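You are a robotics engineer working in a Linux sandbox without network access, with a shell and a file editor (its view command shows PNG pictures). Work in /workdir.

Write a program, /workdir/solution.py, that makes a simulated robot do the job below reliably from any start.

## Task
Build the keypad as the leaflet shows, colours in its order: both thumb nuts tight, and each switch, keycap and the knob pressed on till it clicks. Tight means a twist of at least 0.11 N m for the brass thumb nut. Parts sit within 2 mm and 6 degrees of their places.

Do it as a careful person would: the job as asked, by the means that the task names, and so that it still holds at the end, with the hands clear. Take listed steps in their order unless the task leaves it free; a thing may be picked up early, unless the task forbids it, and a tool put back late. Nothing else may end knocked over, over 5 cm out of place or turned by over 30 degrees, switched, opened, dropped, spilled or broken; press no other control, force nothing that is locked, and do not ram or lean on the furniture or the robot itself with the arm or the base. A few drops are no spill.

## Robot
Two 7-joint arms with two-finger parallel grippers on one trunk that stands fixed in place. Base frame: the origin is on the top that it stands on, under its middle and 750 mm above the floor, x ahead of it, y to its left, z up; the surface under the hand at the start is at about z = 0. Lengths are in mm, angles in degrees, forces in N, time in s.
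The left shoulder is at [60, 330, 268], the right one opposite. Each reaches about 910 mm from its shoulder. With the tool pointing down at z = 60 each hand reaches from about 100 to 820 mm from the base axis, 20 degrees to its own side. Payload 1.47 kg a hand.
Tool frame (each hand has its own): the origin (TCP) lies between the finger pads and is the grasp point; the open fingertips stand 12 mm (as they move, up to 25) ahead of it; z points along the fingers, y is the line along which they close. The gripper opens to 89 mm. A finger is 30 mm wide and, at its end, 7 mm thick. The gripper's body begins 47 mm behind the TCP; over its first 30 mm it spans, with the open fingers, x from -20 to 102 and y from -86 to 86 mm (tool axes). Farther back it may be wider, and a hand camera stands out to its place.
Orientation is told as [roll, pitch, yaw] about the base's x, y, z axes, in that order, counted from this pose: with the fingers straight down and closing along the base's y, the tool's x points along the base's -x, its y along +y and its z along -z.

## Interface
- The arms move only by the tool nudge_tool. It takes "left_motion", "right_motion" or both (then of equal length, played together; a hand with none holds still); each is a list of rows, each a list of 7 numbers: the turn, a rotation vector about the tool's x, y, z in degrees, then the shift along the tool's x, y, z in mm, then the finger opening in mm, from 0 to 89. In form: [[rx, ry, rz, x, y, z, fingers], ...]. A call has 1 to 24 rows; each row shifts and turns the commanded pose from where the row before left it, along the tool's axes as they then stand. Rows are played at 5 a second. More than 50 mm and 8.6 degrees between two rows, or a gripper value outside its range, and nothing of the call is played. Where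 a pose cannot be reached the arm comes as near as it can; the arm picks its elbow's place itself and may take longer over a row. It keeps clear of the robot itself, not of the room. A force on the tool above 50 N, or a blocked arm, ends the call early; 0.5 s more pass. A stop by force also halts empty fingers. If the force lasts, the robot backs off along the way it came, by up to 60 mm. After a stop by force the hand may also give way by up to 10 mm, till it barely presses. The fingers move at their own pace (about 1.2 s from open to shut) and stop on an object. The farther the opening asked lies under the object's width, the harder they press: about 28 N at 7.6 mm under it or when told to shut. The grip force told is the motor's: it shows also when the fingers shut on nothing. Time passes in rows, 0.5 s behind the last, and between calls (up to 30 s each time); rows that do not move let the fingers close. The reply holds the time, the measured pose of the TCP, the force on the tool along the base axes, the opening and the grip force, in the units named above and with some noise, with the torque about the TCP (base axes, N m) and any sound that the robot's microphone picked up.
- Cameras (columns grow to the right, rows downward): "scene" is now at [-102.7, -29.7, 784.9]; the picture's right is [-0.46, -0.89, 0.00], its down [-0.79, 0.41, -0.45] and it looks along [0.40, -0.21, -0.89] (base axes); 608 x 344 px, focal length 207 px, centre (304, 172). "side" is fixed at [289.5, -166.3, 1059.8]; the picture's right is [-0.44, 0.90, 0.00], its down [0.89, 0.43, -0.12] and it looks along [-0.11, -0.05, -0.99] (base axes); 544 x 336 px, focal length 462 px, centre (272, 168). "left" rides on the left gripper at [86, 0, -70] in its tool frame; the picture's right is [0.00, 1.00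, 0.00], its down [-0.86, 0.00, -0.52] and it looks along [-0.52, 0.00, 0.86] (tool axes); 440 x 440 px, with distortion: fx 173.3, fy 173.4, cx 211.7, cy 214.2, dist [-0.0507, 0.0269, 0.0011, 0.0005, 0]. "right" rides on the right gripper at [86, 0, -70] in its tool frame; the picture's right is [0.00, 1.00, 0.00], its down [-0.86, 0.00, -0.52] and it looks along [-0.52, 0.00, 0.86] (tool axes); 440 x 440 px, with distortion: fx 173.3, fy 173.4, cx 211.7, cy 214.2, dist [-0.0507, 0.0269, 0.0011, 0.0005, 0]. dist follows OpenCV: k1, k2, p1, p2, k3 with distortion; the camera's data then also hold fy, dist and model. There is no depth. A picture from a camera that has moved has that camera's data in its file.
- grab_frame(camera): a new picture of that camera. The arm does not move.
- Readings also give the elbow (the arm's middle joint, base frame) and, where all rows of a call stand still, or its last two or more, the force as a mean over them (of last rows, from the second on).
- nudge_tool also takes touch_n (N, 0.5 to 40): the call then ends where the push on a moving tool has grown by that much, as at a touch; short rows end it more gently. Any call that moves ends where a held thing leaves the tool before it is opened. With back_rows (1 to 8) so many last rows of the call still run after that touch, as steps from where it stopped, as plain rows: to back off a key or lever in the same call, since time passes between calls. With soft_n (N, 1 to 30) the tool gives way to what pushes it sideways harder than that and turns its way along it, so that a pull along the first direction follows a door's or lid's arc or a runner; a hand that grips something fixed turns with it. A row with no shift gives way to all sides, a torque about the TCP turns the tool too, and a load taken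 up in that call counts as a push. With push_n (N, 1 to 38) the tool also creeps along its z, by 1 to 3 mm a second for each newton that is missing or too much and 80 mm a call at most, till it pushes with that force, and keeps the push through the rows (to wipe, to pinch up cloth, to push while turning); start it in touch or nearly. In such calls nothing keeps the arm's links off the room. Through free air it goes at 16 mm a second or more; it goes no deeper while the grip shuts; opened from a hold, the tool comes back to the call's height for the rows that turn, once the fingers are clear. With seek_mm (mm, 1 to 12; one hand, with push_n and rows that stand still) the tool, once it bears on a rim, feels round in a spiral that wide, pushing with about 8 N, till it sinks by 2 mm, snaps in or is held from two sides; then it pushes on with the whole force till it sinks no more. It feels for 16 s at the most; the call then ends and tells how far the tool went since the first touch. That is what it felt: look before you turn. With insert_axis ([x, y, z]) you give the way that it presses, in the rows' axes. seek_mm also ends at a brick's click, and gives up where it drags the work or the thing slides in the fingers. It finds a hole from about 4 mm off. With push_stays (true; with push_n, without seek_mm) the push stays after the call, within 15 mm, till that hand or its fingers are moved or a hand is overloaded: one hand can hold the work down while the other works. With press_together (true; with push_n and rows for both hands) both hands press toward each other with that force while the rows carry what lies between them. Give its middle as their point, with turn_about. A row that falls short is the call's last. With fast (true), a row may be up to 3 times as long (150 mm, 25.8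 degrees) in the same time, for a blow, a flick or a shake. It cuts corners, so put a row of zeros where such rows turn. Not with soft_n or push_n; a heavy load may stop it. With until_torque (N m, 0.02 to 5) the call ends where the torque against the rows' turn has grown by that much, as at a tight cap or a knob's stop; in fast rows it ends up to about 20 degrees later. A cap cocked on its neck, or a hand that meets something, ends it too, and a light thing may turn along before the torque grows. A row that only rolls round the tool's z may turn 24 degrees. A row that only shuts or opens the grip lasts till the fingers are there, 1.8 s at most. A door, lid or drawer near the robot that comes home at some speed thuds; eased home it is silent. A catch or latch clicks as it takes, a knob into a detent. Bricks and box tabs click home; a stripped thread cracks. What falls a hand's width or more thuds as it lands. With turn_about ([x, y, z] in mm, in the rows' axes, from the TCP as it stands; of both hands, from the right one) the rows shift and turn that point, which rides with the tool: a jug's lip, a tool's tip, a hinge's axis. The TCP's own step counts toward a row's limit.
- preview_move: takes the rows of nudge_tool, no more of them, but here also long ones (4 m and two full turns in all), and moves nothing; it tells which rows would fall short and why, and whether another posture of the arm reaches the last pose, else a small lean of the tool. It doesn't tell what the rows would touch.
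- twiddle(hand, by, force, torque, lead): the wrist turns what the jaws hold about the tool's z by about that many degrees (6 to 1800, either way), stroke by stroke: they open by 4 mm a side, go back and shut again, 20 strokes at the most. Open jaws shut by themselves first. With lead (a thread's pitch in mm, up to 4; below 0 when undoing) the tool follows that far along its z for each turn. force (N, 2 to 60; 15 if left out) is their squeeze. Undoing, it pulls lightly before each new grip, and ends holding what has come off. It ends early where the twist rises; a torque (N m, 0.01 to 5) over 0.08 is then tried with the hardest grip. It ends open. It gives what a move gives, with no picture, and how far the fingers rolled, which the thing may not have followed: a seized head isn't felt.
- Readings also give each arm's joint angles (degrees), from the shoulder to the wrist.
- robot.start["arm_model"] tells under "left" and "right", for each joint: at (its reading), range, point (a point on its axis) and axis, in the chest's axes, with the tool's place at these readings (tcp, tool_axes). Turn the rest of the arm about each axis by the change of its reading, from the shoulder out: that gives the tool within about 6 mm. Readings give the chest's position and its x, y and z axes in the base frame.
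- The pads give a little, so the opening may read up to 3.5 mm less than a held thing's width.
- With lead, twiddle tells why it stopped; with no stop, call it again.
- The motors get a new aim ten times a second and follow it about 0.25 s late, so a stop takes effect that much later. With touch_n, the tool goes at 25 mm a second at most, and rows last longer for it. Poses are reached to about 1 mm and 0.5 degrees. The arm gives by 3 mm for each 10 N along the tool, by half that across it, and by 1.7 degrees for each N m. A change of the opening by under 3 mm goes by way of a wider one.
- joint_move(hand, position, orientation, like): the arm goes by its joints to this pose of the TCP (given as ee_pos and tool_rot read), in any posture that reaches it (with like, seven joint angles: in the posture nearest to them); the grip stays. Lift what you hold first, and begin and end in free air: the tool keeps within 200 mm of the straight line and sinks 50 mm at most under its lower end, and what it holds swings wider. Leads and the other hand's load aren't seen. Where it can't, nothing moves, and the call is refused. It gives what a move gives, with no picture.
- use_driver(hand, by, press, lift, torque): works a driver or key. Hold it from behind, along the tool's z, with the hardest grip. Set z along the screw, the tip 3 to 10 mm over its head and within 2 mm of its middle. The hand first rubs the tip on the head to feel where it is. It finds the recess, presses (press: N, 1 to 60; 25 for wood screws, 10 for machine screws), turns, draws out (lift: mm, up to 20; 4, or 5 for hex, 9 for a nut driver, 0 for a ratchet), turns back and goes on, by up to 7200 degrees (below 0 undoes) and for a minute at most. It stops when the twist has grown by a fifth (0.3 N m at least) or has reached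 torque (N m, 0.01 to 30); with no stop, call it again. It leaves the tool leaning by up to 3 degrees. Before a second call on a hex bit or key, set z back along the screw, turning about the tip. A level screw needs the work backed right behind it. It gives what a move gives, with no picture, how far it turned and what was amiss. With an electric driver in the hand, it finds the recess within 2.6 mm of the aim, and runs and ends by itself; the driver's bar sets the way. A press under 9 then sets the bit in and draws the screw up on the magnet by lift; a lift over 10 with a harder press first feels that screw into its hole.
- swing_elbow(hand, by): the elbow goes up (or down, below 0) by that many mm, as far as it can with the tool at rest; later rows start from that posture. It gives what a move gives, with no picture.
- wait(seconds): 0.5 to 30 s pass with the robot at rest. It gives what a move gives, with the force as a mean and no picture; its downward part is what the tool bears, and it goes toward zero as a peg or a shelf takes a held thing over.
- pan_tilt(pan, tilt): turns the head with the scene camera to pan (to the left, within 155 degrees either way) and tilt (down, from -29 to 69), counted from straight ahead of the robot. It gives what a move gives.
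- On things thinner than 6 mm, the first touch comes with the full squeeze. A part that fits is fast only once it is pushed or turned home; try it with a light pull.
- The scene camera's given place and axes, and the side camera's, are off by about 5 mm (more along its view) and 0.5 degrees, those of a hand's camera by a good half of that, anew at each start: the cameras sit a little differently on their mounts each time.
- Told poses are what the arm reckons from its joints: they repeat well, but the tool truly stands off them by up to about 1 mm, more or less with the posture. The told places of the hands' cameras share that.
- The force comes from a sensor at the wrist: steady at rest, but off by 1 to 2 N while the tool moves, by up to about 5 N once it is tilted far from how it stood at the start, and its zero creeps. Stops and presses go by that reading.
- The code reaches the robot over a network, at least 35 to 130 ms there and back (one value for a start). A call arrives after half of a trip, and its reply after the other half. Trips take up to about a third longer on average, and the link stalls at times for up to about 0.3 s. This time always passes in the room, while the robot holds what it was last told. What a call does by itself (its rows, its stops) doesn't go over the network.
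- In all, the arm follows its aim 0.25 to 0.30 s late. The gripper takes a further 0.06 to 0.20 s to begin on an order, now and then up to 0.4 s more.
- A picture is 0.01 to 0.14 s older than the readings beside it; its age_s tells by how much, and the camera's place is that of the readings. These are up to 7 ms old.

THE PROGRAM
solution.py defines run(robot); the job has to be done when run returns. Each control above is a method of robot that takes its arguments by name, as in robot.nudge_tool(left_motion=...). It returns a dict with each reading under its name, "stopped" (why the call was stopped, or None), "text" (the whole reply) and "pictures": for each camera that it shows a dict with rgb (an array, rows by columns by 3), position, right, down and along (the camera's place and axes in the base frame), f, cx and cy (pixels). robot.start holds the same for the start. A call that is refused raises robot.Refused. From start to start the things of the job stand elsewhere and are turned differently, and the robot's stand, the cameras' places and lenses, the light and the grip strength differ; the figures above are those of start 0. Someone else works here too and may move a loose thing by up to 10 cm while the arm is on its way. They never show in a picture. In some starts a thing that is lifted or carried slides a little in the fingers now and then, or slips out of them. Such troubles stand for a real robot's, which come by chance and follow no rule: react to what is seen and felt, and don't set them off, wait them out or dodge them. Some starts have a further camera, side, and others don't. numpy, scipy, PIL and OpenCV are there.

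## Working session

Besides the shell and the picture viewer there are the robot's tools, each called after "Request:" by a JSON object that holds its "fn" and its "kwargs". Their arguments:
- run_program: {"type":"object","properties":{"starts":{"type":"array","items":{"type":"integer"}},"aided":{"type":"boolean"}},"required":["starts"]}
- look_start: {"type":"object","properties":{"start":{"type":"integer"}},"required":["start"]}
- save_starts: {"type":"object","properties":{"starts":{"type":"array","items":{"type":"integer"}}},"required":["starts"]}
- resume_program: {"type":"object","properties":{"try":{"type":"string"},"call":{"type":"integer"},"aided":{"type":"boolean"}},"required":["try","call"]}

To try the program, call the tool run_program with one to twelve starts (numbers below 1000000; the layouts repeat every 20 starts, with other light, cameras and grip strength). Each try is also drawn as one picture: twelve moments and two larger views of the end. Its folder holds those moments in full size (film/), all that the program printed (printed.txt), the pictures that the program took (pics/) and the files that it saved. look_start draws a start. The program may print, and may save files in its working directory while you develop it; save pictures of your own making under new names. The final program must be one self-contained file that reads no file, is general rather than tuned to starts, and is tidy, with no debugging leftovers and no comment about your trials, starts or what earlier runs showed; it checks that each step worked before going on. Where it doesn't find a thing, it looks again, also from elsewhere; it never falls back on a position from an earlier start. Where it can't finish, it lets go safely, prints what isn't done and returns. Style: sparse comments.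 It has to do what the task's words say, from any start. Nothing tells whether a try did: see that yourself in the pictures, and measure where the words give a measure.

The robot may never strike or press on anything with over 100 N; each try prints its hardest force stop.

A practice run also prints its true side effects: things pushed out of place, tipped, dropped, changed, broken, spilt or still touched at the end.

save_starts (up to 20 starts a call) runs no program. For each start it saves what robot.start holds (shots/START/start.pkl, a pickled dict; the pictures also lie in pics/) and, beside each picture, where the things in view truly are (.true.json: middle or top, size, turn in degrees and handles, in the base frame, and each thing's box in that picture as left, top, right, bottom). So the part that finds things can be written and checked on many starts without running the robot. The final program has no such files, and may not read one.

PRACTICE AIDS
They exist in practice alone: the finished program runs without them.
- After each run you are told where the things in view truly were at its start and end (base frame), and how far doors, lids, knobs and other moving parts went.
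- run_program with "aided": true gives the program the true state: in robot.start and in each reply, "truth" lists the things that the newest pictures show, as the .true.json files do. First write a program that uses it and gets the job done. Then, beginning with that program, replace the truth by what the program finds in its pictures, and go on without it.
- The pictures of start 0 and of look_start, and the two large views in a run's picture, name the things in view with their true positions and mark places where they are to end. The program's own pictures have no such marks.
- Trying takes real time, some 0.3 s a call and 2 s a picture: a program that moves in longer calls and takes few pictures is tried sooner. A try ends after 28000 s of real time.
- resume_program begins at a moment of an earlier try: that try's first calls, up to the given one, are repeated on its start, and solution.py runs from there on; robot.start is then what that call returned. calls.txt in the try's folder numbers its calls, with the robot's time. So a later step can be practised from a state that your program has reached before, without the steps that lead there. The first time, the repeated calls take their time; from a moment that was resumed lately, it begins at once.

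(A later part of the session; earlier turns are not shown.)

Request:
{"fn": "run_program", "kwargs": {"starts": [40,42,43,44,45,46,47,51,54,55,56,58], "aided": true}}

```text
start 40: the program ran to its end; ended at 698 s after 365 calls; force stops 0; side effects: none; picture: runs/024_start40/film.png
truly, at the start (base frame, mm): circuit board middle [199.0, -160.0, 26.0], turned -90.0 degrees; switch plate middle [199.0, -410.0, 19.0], turned -90.0 degrees; brass thumb nut middle [175.0, 0.0, 12.0], turned -63.0 degrees; brass thumb nut middle [201.0, -565.0, 12.0], turned -90.0 degrees; green key switch middle [309.0, -490.0, 14.0], turned -86.0 degrees; green keycap middle [276.0, -83.0, 12.0], turned 24.0 degrees; red key switch middle [242.0, -92.0, 14.0], turned 170.0 degrees; red keycap middle [248.0, -432.0, 12.0], turned 23.0 degrees; yellow key switch middle [259.0, -490.0, 14.0], turned -81.0 degrees; yellow keycap middle [262.0, 36.0, 12.0], turned 127.0 degrees; blue key switch middle [310.0, -120.0, 14.0], turned 56.0 degrees; blue keycap middle [319.0, -421.0, 12.0], turned 42.0 degrees; white key switch middle [306.0, 12.0, 14.0], turned -25.0 degrees; white keycap middle [309.0, -540.0, 12.0], turned -96.0 degrees; purple key switch middle [259.0, -540.0, 14.0], turned -100.0 degrees; purple keycap middle [217.0, -28.0, 12.0], turned -18.0 degrees
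truly, at the end (base frame, mm): circuit board middle [290.0, -286.0, 34.0], turned -91.0 degrees; switch plate middle [290.0, -287.0, 28.0], turned -91.0 degrees; brass thumb nut middle [290.0, -380.0, 36.0], turned -62.0 degrees; brass thumb nut middle [292.0, -194.0, 36.0], turned -8.0 degrees; green key switch middle [309.0, -491.0, 14.0], turned -86.0 degrees; green keycap middle [276.0, -84.0, 12.0], turned 24.0 degrees; red key switch middle [242.0, -93.0, 14.0], turned 170.0 degrees; red keycap middle [248.0, -433.0, 12.0], turned 23.0 degrees; yellow key switch middle [259.0, -491.0, 14.0], turned -81.0 degrees; yellow keycap middle [262.0, 35.0, 12.0], turned 127.0 degrees; blue key switch middle [310.0, -121.0, 14.0], turned 56.0 degrees; blue keycap middle [319.0, -422.0, 12.0], turned 42.0 degrees; white key switch middle [306.0, 11.0, 14.0], turned -25.0 degrees; white keycap middle [309.0, -541.0, 12.0], turned -96.0 degrees; purple key switch middle [259.0, -541.0, 14.0], turned -100.0 degrees; purple keycap middle [217.0, -29.0, 12.0], turned -18.0 degrees
the circuit board: it slipped out of the fingers
Giving up: it does not get tight
undone ['the second thumb nut'] 14
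clock 697.8

start 42: the program ran to its end; ended at 623 s after 309 calls; force stops 0; side effects: none; picture: runs/024_start42/film.png
truly, at the start (base frame, mm): circuit board middle [168.0, 47.0, 16.0], turned -96.0 degrees; switch plate middle [199.0, -310.0, 19.0], turned -90.0 degrees; brass thumb nut middle [266.0, -31.0, 12.0], turned -115.0 degrees; brass thumb nut middle [250.0, -383.0, 12.0], turned -137.0 degrees; green key switch middle [309.0, -390.0, 14.0], turned -86.0 degrees; green keycap middle [320.0, 138.0, 12.0], turned -23.0 degrees; red key switch middle [309.0, 70.0, 14.0], turned -97.0 degrees; red keycap middle [259.0, -340.0, 12.0], turned -83.0 degrees; yellow key switch middle [259.0, -424.0, 14.0], turned -2.0 degrees; yellow keycap middle [188.0, -176.0, 12.0], turned 19.0 degrees; blue key switch middle [235.0, -105.0, 14.0], turned -140.0 degrees; blue keycap middle [309.0, -340.0, 12.0], turned -87.0 degrees; white key switch middle [110.0, -114.0, 8.0], turned 121.0 degrees; white keycap middle [309.0, -440.0, 12.0], turned -96.0 degrees; purple key switch middle [231.0, -455.0, 14.0], turned 18.0 degrees; purple keycap middle [282.0, 133.0, 12.0], turned 88.0 degrees
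truly, at the end (base frame, mm): circuit board middle [293.0, -190.0, 34.0], turned -91.0 degrees; switch plate middle [293.0, -190.0, 28.0], turned -91.0 degrees; brass thumb nut middle [292.0, -282.0, 36.0], turned 131.0 degrees; brass thumb nut middle [294.0, -96.0, 36.0], turned -138.0 degrees; green key switch middle [309.0, -392.0, 14.0], turned -86.0 degrees; green keycap middle [320.0, 136.0, 12.0], turned -23.0 degrees; red key switch middle [309.0, 68.0, 14.0], turned -97.0 degrees; red keycap middle [259.0, -342.0, 12.0], turned -83.0 degrees; yellow key switch middle [259.0, -425.0, 14.0], turned -2.0 degrees; yellow keycap middle [188.0, -177.0, 12.0], turned 19.0 degrees; blue key switch middle [235.0, -106.0, 14.0], turned -140.0 degrees; blue keycap middle [309.0, -342.0, 12.0], turned -87.0 degrees; white key switch middle [110.0, -114.0, 8.0], turned 121.0 degrees; white keycap middle [309.0, -442.0, 12.0], turned -96.0 degrees; purple key switch middle [231.0, -456.0, 14.0], turned 18.0 degrees; purple keycap middle [282.0, 131.0, 12.0], turned 88.0 degrees
Giving up: it does not get tight
undone ['the second thumb nut'] 14
clock 623.0

start 43: the program ran to its end; ended at 1099 s after 729 calls; force stops 0; side effects: none; picture: runs/024_start43/film.png
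truly, at the start (base frame, mm): circuit board middle [199.0, -60.0, 26.0], turned -90.0 degrees; switch plate middle [199.0, -310.0, 19.0], turned -90.0 degrees; brass thumb nut middle [216.0, 77.0, 12.0], turned 147.0 degrees; brass thumb nut middle [221.0, -457.0, 12.0], turned 17.0 degrees; green key switch middle [180.0, -454.0, 14.0], turned -18.0 degrees; green keycap middle [265.0, 37.0, 12.0], turned 89.0 degrees; red key switch middle [298.0, 112.0, 14.0], turned -116.0 degrees; red keycap middle [259.0, -340.0, 12.0], turned -83.0 degrees; yellow key switch middle [259.0, -390.0, 14.0], turned -81.0 degrees; yellow keycap middle [176.0, 87.0, 12.0], turned -148.0 degrees; blue key switch middle [280.0, 163.0, 7.0], turned -84.0 degrees; blue keycap middle [309.0, -340.0, 12.0], turned -87.0 degrees; white key switch middle [327.0, 12.0, 14.0], turned -174.0 degrees; white keycap middle [309.0, -440.0, 12.0], turned -96.0 degrees; purple key switch middle [275.0, -447.0, 14.0], turned 105.0 degrees; purple keycap middle [176.0, 138.0, 12.0], turned -48.0 degrees
truly, at the end (base frame, mm): circuit board middle [292.0, -186.0, 34.0], turned -90.0 degrees; switch plate middle [292.0, -186.0, 28.0], turned -91.0 degrees; brass thumb nut middle [292.0, -93.0, 36.0], turned 31.0 degrees; brass thumb nut middle [291.0, -279.0, 36.0], turned 95.0 degrees; green key switch middle [292.0, -120.0, 34.0], turned -1.0 degrees; green keycap middle [265.0, 37.0, 12.0], turned 89.0 degrees; red key switch middle [292.0, -139.0, 34.0], turned -91.0 degrees; red keycap middle [259.0, -340.0, 12.0], turned -83.0 degrees; yellow key switch middle [292.0, -158.0, 34.0], turned -1.0 degrees; yellow keycap middle [176.0, 87.0, 12.0], turned -148.0 degrees; blue key switch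 middle [280.0, 163.0, 7.0], turned -84.0 degrees; blue keycap middle [309.0, -340.0, 12.0], turned -87.0 degrees; white key switch middle [327.0, 12.0, 14.0], turned -174.0 degrees; white keycap middle [309.0, -440.0, 12.0], turned -96.0 degrees; purple key switch middle [275.0, -447.0, 14.0], turned 105.0 degrees; purple keycap middle [176.0, 138.0, 12.0], turned -48.0 degrees
the circuit board: it slipped out of the fingers
Giving up: the blue switch is not to be seen
undone ['the blue switch'] 10
clock 1099.4

start 44: the program ran to its end; ended at 547 s after 264 calls; force stops 0; side effects: none; picture: runs/024_start44/film.png
truly, at the start (base frame, mm): circuit board middle [191.0, -36.0, 22.0], turned 86.0 degrees; switch plate middle [199.0, -410.0, 19.0], turned -90.0 degrees; brass thumb nut middle [157.0, -1.0, 6.0], turned 6.0 degrees; brass thumb nut middle [201.0, -565.0, 12.0], turned -90.0 degrees; green key switch middle [309.0, -490.0, 14.0], turned -86.0 degrees; green keycap middle [307.0, 30.0, 12.0], turned 42.0 degrees; red key switch middle [271.0, -2.0, 14.0], turned 81.0 degrees; red keycap middle [259.0, -440.0, 12.0], turned -83.0 degrees; yellow key switch middle [259.0, -490.0, 14.0], turned -81.0 degrees; yellow keycap middle [287.0, -65.0, 12.0], turned 51.0 degrees; blue key switch middle [266.0, 65.0, 7.0], turned -8.0 degrees; blue keycap middle [298.0, -445.0, 12.0], turned 118.0 degrees; white key switch middle [322.0, -18.0, 14.0], turned -154.0 degrees; white keycap middle [319.0, -560.0, 12.0], turned -142.0 degrees; purple key switch middle [259.0, -540.0, 14.0], turned -100.0 degrees; purple keycap middle [257.0, -127.0, 12.0], turned 137.0 degrees
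truly, at the end (base frame, mm): circuit board middle [294.0, -287.0, 34.0], turned -91.0 degrees; switch plate middle [294.0, -288.0, 28.0], turned -91.0 degrees; brass thumb nut middle [295.0, -194.0, 36.0], turned -124.0 degrees; brass thumb nut middle [201.0, -566.0, 12.0], turned -90.0 degrees; green key switch middle [309.0, -491.0, 14.0], turned -86.0 degrees; green keycap middle [308.0, 29.0, 12.0], turned 41.0 degrees; red key switch middle [272.0, -3.0, 14.0], turned 81.0 degrees; red keycap middle [259.0, -441.0, 12.0], turned -83.0 degrees; yellow key switch middle [259.0, -491.0, 14.0], turned -81.0 degrees; yellow keycap middle [288.0, -66.0, 12.0], turned 51.0 degrees; blue key switch middle [266.0, 65.0, 7.0], turned -8.0 degrees; blue keycap middle [298.0, -446.0, 12.0], turned 118.0 degrees; white key switch middle [323.0, -19.0, 14.0], turned -154.0 degrees; white keycap middle [319.0, -561.0, 12.0], turned -142.0 degrees; purple key switch middle [259.0, -541.0, 14.0], turned -100.0 degrees; purple keycap middle [258.0, -128.0, 12.0], turned 137.0 degrees
Giving up: it does not get tight
undone ['the first thumb nut'] 15
clock 546.5

start 45: the program ran to its end; ended at 816 s after 615 calls; force stops 0; side effects: none; picture: runs/024_start45/film.png
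truly, at the start (base frame, mm): circuit board middle [186.0, -149.0, 26.0], turned 104.0 degrees; switch plate middle [199.0, -410.0, 19.0], turned -90.0 degrees; brass thumb nut middle [249.0, 57.0, 8.0], turned -2.0 degrees; brass thumb nut middle [201.0, -565.0, 12.0], turned -90.0 degrees; green key switch middle [309.0, -490.0, 14.0], turned -86.0 degrees; green keycap middle [245.0, -68.0, 12.0], turned 21.0 degrees; red key switch middle [286.0, -27.0, 14.0], turned -43.0 degrees; red keycap middle [259.0, -440.0, 12.0], turned -83.0 degrees; yellow key switch middle [259.0, -490.0, 14.0], turned -81.0 degrees; yellow keycap middle [287.0, 15.0, 12.0], turned -4.0 degrees; blue key switch middle [193.0, -13.0, 14.0], turned -50.0 degrees; blue keycap middle [309.0, -440.0, 12.0], turned -87.0 degrees; white key switch middle [309.0, -130.0, 14.0], turned -84.0 degrees; white keycap middle [309.0, -540.0, 12.0], turned -96.0 degrees; purple key switch middle [259.0, -540.0, 14.0], turned -100.0 degrees; purple keycap middle [236.0, 2.0, 12.0], turned -99.0 degrees
truly, at the end (base frame, mm): circuit board middle [293.0, -284.0, 34.0], turned -90.0 degrees; switch plate middle [293.0, -285.0, 28.0], turned -90.0 degrees; brass thumb nut middle [249.0, 57.0, 8.0], turned -2.0 degrees; brass thumb nut middle [293.0, -192.0, 36.0], turned -28.0 degrees; green key switch middle [309.0, -490.0, 14.0], turned -86.0 degrees; green keycap middle [245.0, -68.0, 12.0], turned 21.0 degrees; red key switch middle [286.0, -27.0, 14.0], turned -43.0 degrees; red keycap middle [259.0, -440.0, 12.0], turned -83.0 degrees; yellow key switch middle [259.0, -490.0, 14.0], turned -81.0 degrees; yellow keycap middle [287.0, 15.0, 12.0], turned -5.0 degrees; blue key switch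 middle [193.0, -13.0, 14.0], turned -50.0 degrees; blue keycap middle [309.0, -440.0, 12.0], turned -87.0 degrees; white key switch middle [309.0, -130.0, 14.0], turned -84.0 degrees; white keycap middle [309.0, -540.0, 12.0], turned -96.0 degrees; purple key switch middle [259.0, -540.0, 14.0], turned -100.0 degrees; purple keycap middle [236.0, 2.0, 12.0], turned -100.0 degrees
Giving up: the brass nut is not to be seen
undone ['the second thumb nut'] 14
clock 816.4

start 46: the program ran to its end; ended at 1067 s after 699 calls; force stops 0; side effects: pad cap purple is still touched; picture: runs/024_start46/film.png
truly, at the start (base frame, mm): circuit board middle [186.0, -232.0, 26.0], turned -91.0 degrees; switch plate middle [199.0, -510.0, 19.0], turned -90.0 degrees; brass thumb nut middle [201.0, -105.0, 12.0], turned -90.0 degrees; brass thumb nut middle [216.0, -665.0, 12.0], turned -120.0 degrees; green key switch middle [309.0, -590.0, 14.0], turned -86.0 degrees; green keycap middle [205.0, -59.0, 12.0], turned 31.0 degrees; red key switch middle [234.0, -118.0, 14.0], turned -153.0 degrees; red keycap middle [259.0, -540.0, 12.0], turned -83.0 degrees; yellow key switch middle [259.0, -590.0, 14.0], turned -81.0 degrees; yellow keycap middle [258.0, -214.0, 12.0], turned -3.0 degrees; blue key switch middle [322.0, -227.0, 14.0], turned 177.0 degrees; blue keycap middle [309.0, -540.0, 12.0], turned -87.0 degrees; white key switch middle [148.0, -112.0, 7.0], turned 122.0 degrees; white keycap middle [305.0, -663.0, 12.0], turned 71.0 degrees; purple key switch middle [259.0, -640.0, 14.0], turned -100.0 degrees; purple keycap middle [252.0, -46.0, 10.0], turned 159.0 degrees
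truly, at the end (base frame, mm): circuit board middle [293.0, -385.0, 34.0], turned -90.0 degrees; switch plate middle [293.0, -384.0, 28.0], turned -89.0 degrees; brass thumb nut middle [293.0, -477.0, 36.0], turned -20.0 degrees; brass thumb nut middle [292.0, -291.0, 36.0], turned -64.0 degrees; green key switch middle [292.0, -318.0, 34.0], turned 1.0 degrees; green keycap middle [292.0, -318.0, 43.0], turned -89.0 degrees; red key switch middle [293.0, -337.0, 34.0], turned -89.0 degrees; red keycap middle [293.0, -337.0, 43.0], turned 1.0 degrees; yellow key switch middle [293.0, -356.0, 34.0], turned 0.0 degrees; yellow keycap middle [293.0, -356.0, 43.0], turned 90.0 degrees; blue key switch middle [293.0, -375.0, 34.0], turned -89.0 degrees; blue keycap middle [293.0, -375.0, 43.0], turned 0.0 degrees; white keycap middle [293.0, -394.0, 43.0], turned -180.0 degrees; purple key switch middle [293.0, -413.0, 38.0], turned 0.0 degrees; purple keycap middle [293.0, -413.0, 48.0], turned -179.0 degrees; volume knob middle [293.0, -444.0, 40.0], turned -72.0 degrees
undone [] 0
inject ['pop', 'snap', 'pop', 'snap', 'pop']
Traceback (most recent call last):
  File "solution.py", line 1598, in guarded
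    try: f()
         ~^^
  File "solution.py", line 1615, in go
    try: job.snap_on(name, x)
         ~~~~~~~~~~~^^^^^^^^^
  File "solution.py", line 1434, in snap_on
    raise Trouble('it did not click')
<run_path>.Trouble: it did not click

clock 1066.7

start 47: the program ran to its end; ended at 1024 s after 729 calls; force stops 0; side effects: none; picture: runs/024_start47/film.png
truly, at the start (base frame, mm): circuit board middle [199.0, -160.0, 26.0], turned -90.0 degrees; switch plate middle [199.0, -410.0, 19.0], turned -90.0 degrees; brass thumb nut middle [313.0, 51.0, 8.0], turned 164.0 degrees; brass thumb nut middle [201.0, -565.0, 12.0], turned -90.0 degrees; green key switch middle [309.0, -522.0, 14.0], turned 131.0 degrees; green keycap middle [194.0, 27.0, 12.0], turned -42.0 degrees; red key switch middle [249.0, 23.0, 14.0], turned 3.0 degrees; red keycap middle [259.0, -440.0, 12.0], turned -83.0 degrees; yellow key switch middle [259.0, -490.0, 14.0], turned -81.0 degrees; yellow keycap middle [309.0, -80.0, 12.0], turned -99.0 degrees; blue key switch middle [304.0, -36.0, 14.0], turned 127.0 degrees; blue keycap middle [309.0, -440.0, 12.0], turned -87.0 degrees; white key switch middle [309.0, -130.0, 14.0], turned -84.0 degrees; white keycap middle [306.0, -555.0, 12.0], turned 2.0 degrees; purple key switch middle [293.0, -480.0, 14.0], turned 27.0 degrees; purple keycap middle [183.0, -18.0, 12.0], turned -142.0 degrees
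truly, at the end (base frame, mm): circuit board middle [292.0, -286.0, 34.0], turned -90.0 degrees; switch plate middle [292.0, -285.0, 28.0], turned -90.0 degrees; brass thumb nut middle [292.0, -379.0, 36.0], turned 164.0 degrees; brass thumb nut middle [292.0, -193.0, 36.0], turned -22.0 degrees; green key switch middle [292.0, -219.0, 34.0], turned -89.0 degrees; green keycap middle [194.0, 26.0, 12.0], turned -42.0 degrees; red key switch middle [292.0, -239.0, 34.0], turned -89.0 degrees; red keycap middle [259.0, -441.0, 12.0], turned -83.0 degrees; yellow key switch middle [291.0, -424.0, 14.0], turned -93.0 degrees; yellow keycap middle [309.0, -81.0, 12.0], turned -99.0 degrees; blue key switch middle [304.0, -37.0, 14.0], turned 127.0 degrees; blue keycap middle [309.0, -441.0, 12.0], turned -87.0 degrees; white key switch middle [309.0, -131.0, 14.0], turned -84.0 degrees; white keycap middle [306.0, -556.0, 12.0], turned 2.0 degrees; purple key switch middle [293.0, -481.0, 14.0], turned 27.0 degrees; purple keycap middle [183.0, -19.0, 12.0], turned -142.0 degrees
the plate: it slipped out of the fingers
the yellow switch: it slipped out of the fingers
Giving up: the yellow switch is not to be seen
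undone ['the yellow switch'] 11
clock 1023.8

start 51: the program ran to its end; ended at 325 s after 263 calls; force stops 0; side effects: none; picture: runs/024_start51/film.png
truly, at the start (base frame, mm): circuit board middle [158.0, -170.0, 15.0], turned -92.0 degrees; switch plate middle [199.0, -410.0, 19.0], turned -90.0 degrees; brass thumb nut middle [320.0, -88.0, 12.0], turned 48.0 degrees; brass thumb nut middle [201.0, -565.0, 12.0], turned -90.0 degrees; green key switch middle [309.0, -490.0, 14.0], turned -86.0 degrees; green keycap middle [257.0, 37.0, 12.0], turned 22.0 degrees; red key switch middle [210.0, -224.0, 14.0], turned 10.0 degrees; red keycap middle [259.0, -440.0, 12.0], turned -83.0 degrees; yellow key switch middle [259.0, -490.0, 14.0], turned -81.0 degrees; yellow keycap middle [161.0, 33.0, 10.0], turned -142.0 degrees; blue key switch middle [325.0, 40.0, 14.0], turned -21.0 degrees; blue keycap middle [309.0, -440.0, 12.0], turned -87.0 degrees; white key switch middle [236.0, -172.0, 14.0], turned 156.0 degrees; white keycap middle [321.0, -564.0, 12.0], turned -66.0 degrees; purple key switch middle [278.0, -556.0, 14.0], turned -80.0 degrees; purple keycap middle [240.0, -112.0, 12.0], turned 13.0 degrees
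truly, at the end (base frame, mm): circuit board middle [382.0, -218.0, 27.0], turned 136.0 degrees; switch plate middle [199.0, -410.0, 19.0], turned -90.0 degrees; brass thumb nut middle [320.0, -88.0, 12.0], turned 48.0 degrees; brass thumb nut middle [201.0, -565.0, 12.0], turned -90.0 degrees; green key switch middle [309.0, -490.0, 14.0], turned -86.0 degrees; green keycap middle [257.0, 37.0, 12.0], turned 22.0 degrees; red key switch middle [210.0, -224.0, 14.0], turned 10.0 degrees; red keycap middle [259.0, -440.0, 12.0], turned -83.0 degrees; yellow key switch middle [237.0, -573.0, 14.0], turned -86.0 degrees; yellow keycap middle [161.0, 33.0, 10.0], turned -142.0 degrees; blue key switch middle [325.0, 40.0, 14.0], turned -21.0 degrees; blue keycap middle [309.0, -440.0, 12.0], turned -87.0 degrees; white key switch middle [236.0, -172.0, 14.0], turned 156.0 degrees; white keycap middle [321.0, -564.0, 12.0], turned -66.0 degrees; purple key switch middle [278.0, -556.0, 14.0], turned -80.0 degrees; purple keycap middle [240.0, -112.0, 12.0], turned 13.0 degrees
the circuit board: it slipped out of the fingers
the circuit board: it has moved
the circuit board: the arm cannot get there
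the circuit board: the arm cannot get there
the circuit board: the arm cannot get there
the circuit board: the arm cannot get there
the circuit board: the arm cannot get there
the circuit board: the arm cannot get there
Giving up: it went wrong too often
undone ['the circuit board'] 17
clock 324.5

start 54: the program ran to its end; ended at 764 s after 624 calls; force stops 0; side effects: none; picture: runs/024_start54/film.png
truly, at the start (base frame, mm): circuit board middle [199.0, -160.0, 26.0], turned -90.0 degrees; switch plate middle [199.0, -410.0, 19.0], turned -90.0 degrees; brass thumb nut middle [156.0, -4.0, 8.0], turned -89.0 degrees; brass thumb nut middle [185.0, -549.0, 12.0], turned 175.0 degrees; green key switch middle [311.0, -512.0, 14.0], turned 99.0 degrees; green keycap middle [216.0, -18.0, 12.0], turned 5.0 degrees; red key switch middle [309.0, -30.0, 14.0], turned -97.0 degrees; red keycap middle [259.0, -440.0, 12.0], turned -83.0 degrees; yellow key switch middle [259.0, -518.0, 14.0], turned 116.0 degrees; yellow keycap middle [305.0, 22.0, 12.0], turned 108.0 degrees; blue key switch middle [251.0, -44.0, 14.0], turned 39.0 degrees; blue keycap middle [294.0, -452.0, 12.0], turned -54.0 degrees; white key switch middle [270.0, -3.0, 14.0], turned -166.0 degrees; white keycap middle [324.0, -567.0, 12.0], turned 84.0 degrees; purple key switch middle [223.0, -536.0, 14.0], turned -2.0 degrees; purple keycap middle [204.0, 40.0, 12.0], turned 109.0 degrees
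truly, at the end (base frame, mm): circuit board middle [293.0, -285.0, 34.0], turned -90.0 degrees; switch plate middle [292.0, -285.0, 28.0], turned -90.0 degrees; brass thumb nut middle [156.0, -4.0, 8.0], turned -89.0 degrees; brass thumb nut middle [292.0, -192.0, 36.0], turned -131.0 degrees; green key switch middle [311.0, -512.0, 14.0], turned 99.0 degrees; green keycap middle [216.0, -18.0, 12.0], turned 5.0 degrees; red key switch middle [309.0, -30.0, 14.0], turned -97.0 degrees; red keycap middle [259.0, -440.0, 12.0], turned -83.0 degrees; yellow key switch middle [259.0, -518.0, 14.0], turned 116.0 degrees; yellow keycap middle [305.0, 22.0, 12.0], turned 108.0 degrees; blue key switch middle [251.0, -44.0, 14.0], turned 39.0 degrees; blue keycap middle [294.0, -452.0, 12.0], turned -54.0 degrees; white key switch middle [270.0, -3.0, 14.0], turned -166.0 degrees; white keycap middle [324.0, -567.0, 12.0], turned 84.0 degrees; purple key switch middle [288.0, -558.0, 14.0], turned -6.0 degrees; purple keycap middle [204.0, 40.0, 12.0], turned 109.0 degrees
Giving up: the brass nut is not to be seen
undone ['the second thumb nut'] 14
clock 764.1

start 55: the program ran to its end; ended at 234 s after 230 calls; force stops 0; side effects: pad pcb is still touched; picture: runs/024_start55/film.png
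truly, at the start (base frame, mm): circuit board middle [317.0, 122.0, 23.0], turned -175.0 degrees; switch plate middle [199.0, -310.0, 19.0], turned -90.0 degrees; brass thumb nut middle [247.0, 86.0, 12.0], turned -90.0 degrees; brass thumb nut middle [207.0, -440.0, 12.0], turned -60.0 degrees; green key switch middle [309.0, -390.0, 14.0], turned -86.0 degrees; green keycap middle [159.0, -20.0, 9.0], turned 3.0 degrees; red key switch middle [145.0, 143.0, 7.0], turned 60.0 degrees; red keycap middle [259.0, -340.0, 12.0], turned -83.0 degrees; yellow key switch middle [259.0, -390.0, 14.0], turned -81.0 degrees; yellow keycap middle [263.0, 155.0, 9.0], turned -11.0 degrees; blue key switch middle [307.0, 37.0, 14.0], turned -109.0 degrees; blue keycap middle [324.0, -354.0, 12.0], turned -173.0 degrees; white key switch middle [187.0, -176.0, 14.0], turned 89.0 degrees; white keycap middle [309.0, -440.0, 12.0], turned -96.0 degrees; purple key switch middle [259.0, -440.0, 14.0], turned -100.0 degrees; purple keycap middle [254.0, -18.0, 12.0], turned 44.0 degrees
truly, at the end (base frame, mm): circuit board middle [143.0, 144.0, 253.0], turned -121.0 degrees; switch plate middle [199.0, -310.0, 19.0], turned -90.0 degrees; brass thumb nut middle [247.0, 86.0, 12.0], turned -89.0 degrees; brass thumb nut middle [207.0, -440.0, 12.0], turned -60.0 degrees; green key switch middle [309.0, -390.0, 14.0], turned -86.0 degrees; green keycap middle [159.0, -20.0, 9.0], turned 3.0 degrees; red key switch middle [145.0, 143.0, 7.0], turned 60.0 degrees; red keycap middle [259.0, -340.0, 12.0], turned -83.0 degrees; yellow key switch middle [259.0, -390.0, 14.0], turned -81.0 degrees; yellow keycap middle [263.0, 155.0, 9.0], turned -11.0 degrees; blue key switch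 middle [307.0, 37.0, 14.0], turned -109.0 degrees; blue keycap middle [324.0, -354.0, 12.0], turned -173.0 degrees; white key switch middle [187.0, -176.0, 14.0], turned 89.0 degrees; white keycap middle [309.0, -440.0, 12.0], turned -96.0 degrees; purple key switch middle [259.0, -440.0, 14.0], turned -100.0 degrees; purple keycap middle [254.0, -18.0, 12.0], turned 44.0 degrees
the circuit board: it slipped out of the fingers
the circuit board: it is not to be seen
the circuit board: the arm cannot get there
the circuit board: the arm cannot get there
the circuit board: the arm cannot get there
the circuit board: the arm cannot get there
the circuit board: the arm cannot get there
the circuit board: the arm cannot get there
Giving up: it went wrong too often
undone ['the circuit board'] 17
clock 233.6

start 56: the program ran to its end; ended at 1216 s after 757 calls; force stops 0; side effects: none; picture: runs/024_start56/film.png
truly, at the start (base frame, mm): circuit board middle [159.0, 26.0, 15.0], turned 91.0 degrees; switch plate middle [199.0, -310.0, 19.0], turned -90.0 degrees; brass thumb nut middle [290.0, -21.0, 12.0], turned -46.0 degrees; brass thumb nut middle [251.0, -446.0, 12.0], turned 27.0 degrees; green key switch middle [177.0, -462.0, 14.0], turned -126.0 degrees; green keycap middle [219.0, -112.0, 12.0], turned 101.0 degrees; red key switch middle [325.0, 75.0, 14.0], turned 28.0 degrees; red keycap middle [192.0, -167.0, 12.0], turned -68.0 degrees; yellow key switch middle [261.0, -333.0, 14.0], turned -138.0 degrees; yellow keycap middle [156.0, -117.0, 9.0], turned -159.0 degrees; blue key switch middle [230.0, -182.0, 14.0], turned -145.0 degrees; blue keycap middle [309.0, -340.0, 12.0], turned -87.0 degrees; white key switch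 middle [226.0, -76.0, 14.0], turned 47.0 degrees; white keycap middle [312.0, -378.0, 12.0], turned 60.0 degrees; purple key switch middle [271.0, -400.0, 14.0], turned 169.0 degrees; purple keycap middle [283.0, 139.0, 12.0], turned -64.0 degrees
truly, at the end (base frame, mm): circuit board middle [292.0, -185.0, 34.0], turned -90.0 degrees; switch plate middle [292.0, -185.0, 28.0], turned -90.0 degrees; brass thumb nut middle [292.0, -92.0, 36.0], turned -180.0 degrees; brass thumb nut middle [292.0, -278.0, 36.0], turned 97.0 degrees; green keycap middle [291.0, -119.0, 43.0], turned 90.0 degrees; red key switch middle [291.0, -138.0, 34.0], turned 90.0 degrees; red keycap middle [291.0, -138.0, 43.0], turned -180.0 degrees; yellow key switch middle [292.0, -157.0, 34.0], turned -90.0 degrees; yellow keycap middle [292.0, -157.0, 43.0], turned 90.0 degrees; blue key switch middle [292.0, -176.0, 34.0], turned -90.0 degrees; blue keycap middle [292.0, -176.0, 43.0], turned 90.0 degrees; white key switch middle [292.0, -195.0, 34.0], turned -90.0 degrees; white keycap middle [292.0, -195.0, 43.0], turned -180.0 degrees; purple key switch middle [292.0, -214.0, 34.0], turned -180.0 degrees; purple keycap middle [292.0, -214.0, 43.0], turned -180.0 degrees; volume knob middle [292.0, -244.0, 40.0], turned 120.0 degrees
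the green keycap: the fingers did not get down to it
undone [] 0
clock 1216.1

start 58: the program ran to its end; ended at 990 s after 661 calls; force stops 0; side effects: none; picture: runs/024_start58/film.png
truly, at the start (base frame, mm): circuit board middle [182.0, -103.0, 24.0], turned 3.0 degrees; switch plate middle [199.0, -410.0, 19.0], turned -90.0 degrees; brass thumb nut middle [175.0, -28.0, 12.0], turned 11.0 degrees; brass thumb nut middle [196.0, -551.0, 12.0], turned -5.0 degrees; green key switch middle [317.0, -474.0, 14.0], turned -138.0 degrees; green keycap middle [160.0, 18.0, 10.0], turned -77.0 degrees; red key switch middle [245.0, 4.0, 14.0], turned -63.0 degrees; red keycap middle [259.0, -440.0, 12.0], turned -83.0 degrees; yellow key switch middle [259.0, -490.0, 14.0], turned -81.0 degrees; yellow keycap middle [253.0, -51.0, 12.0], turned 102.0 degrees; blue key switch middle [219.0, -31.0, 14.0], turned 126.0 degrees; blue keycap middle [309.0, -440.0, 12.0], turned -87.0 degrees; white key switch middle [324.0, -133.0, 14.0], turned 73.0 degrees; white keycap middle [309.0, -540.0, 12.0], turned -96.0 degrees; purple key switch middle [252.0, -529.0, 14.0], turned 96.0 degrees; purple keycap middle [320.0, -1.0, 12.0], turned -134.0 degrees
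truly, at the end (base frame, mm): circuit board middle [293.0, -285.0, 34.0], turned -90.0 degrees; switch plate middle [293.0, -284.0, 28.0], turned -90.0 degrees; brass thumb nut middle [293.0, -192.0, 36.0], turned 4.0 degrees; brass thumb nut middle [293.0, -378.0, 36.0], turned 63.0 degrees; green key switch middle [293.0, -218.0, 34.0], turned -89.0 degrees; green keycap middle [293.0, -218.0, 43.0], turned -180.0 degrees; red key switch middle [293.0, -237.0, 34.0], turned -180.0 degrees; red keycap middle [293.0, -237.0, 43.0], turned 0.0 degrees; yellow key switch middle [293.0, -257.0, 34.0], turned 0.0 degrees; yellow keycap middle [293.0, -257.0, 43.0], turned 0.0 degrees; blue key switch middle [293.0, -276.0, 34.0], turned 1.0 degrees; blue keycap middle [293.0, -276.0, 43.0], turned 0.0 degrees; white key switch middle [293.0, -295.0, 34.0], turned -180.0 degrees; white keycap middle [293.0, -295.0, 43.0], turned -180.0 degrees; purple key switch middle [293.0, -314.0, 34.0], turned 0.0 degrees; purple keycap middle [293.0, -314.0, 43.0], turned 0.0 degrees
the circuit board: it does not lie flat on the case
undone [] 0
clock 989.7
```

```bash
cd /workdir; ls; wc -l src/*.py exp/dbg.py
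```

```text
__pycache__
build.sh
ed.py
exp
fake.py
kin.py
lg.sh
lg1.sh
meas.py
mk.sh
mkcases.py
pics
runs
shots
solution.py
src
src_0223
start0
t1.py
t10.py
t11.py
t12.py
t13.py
t14.py
t15.py
t16.py
t17.py
t18.py
t2.py
t3.py
t4.py
t5.py
t6.py
t7.py
t8.py
t9.py
tmp
tools.py
vt.py
  324 src/a_arm.py
  265 src/b_view.py
  287 src/c_parts.py
  254 src/d_bench.py
  388 src/e_job.py
    7 src/f_run.py
   82 exp/dbg.py
 1607 total
```

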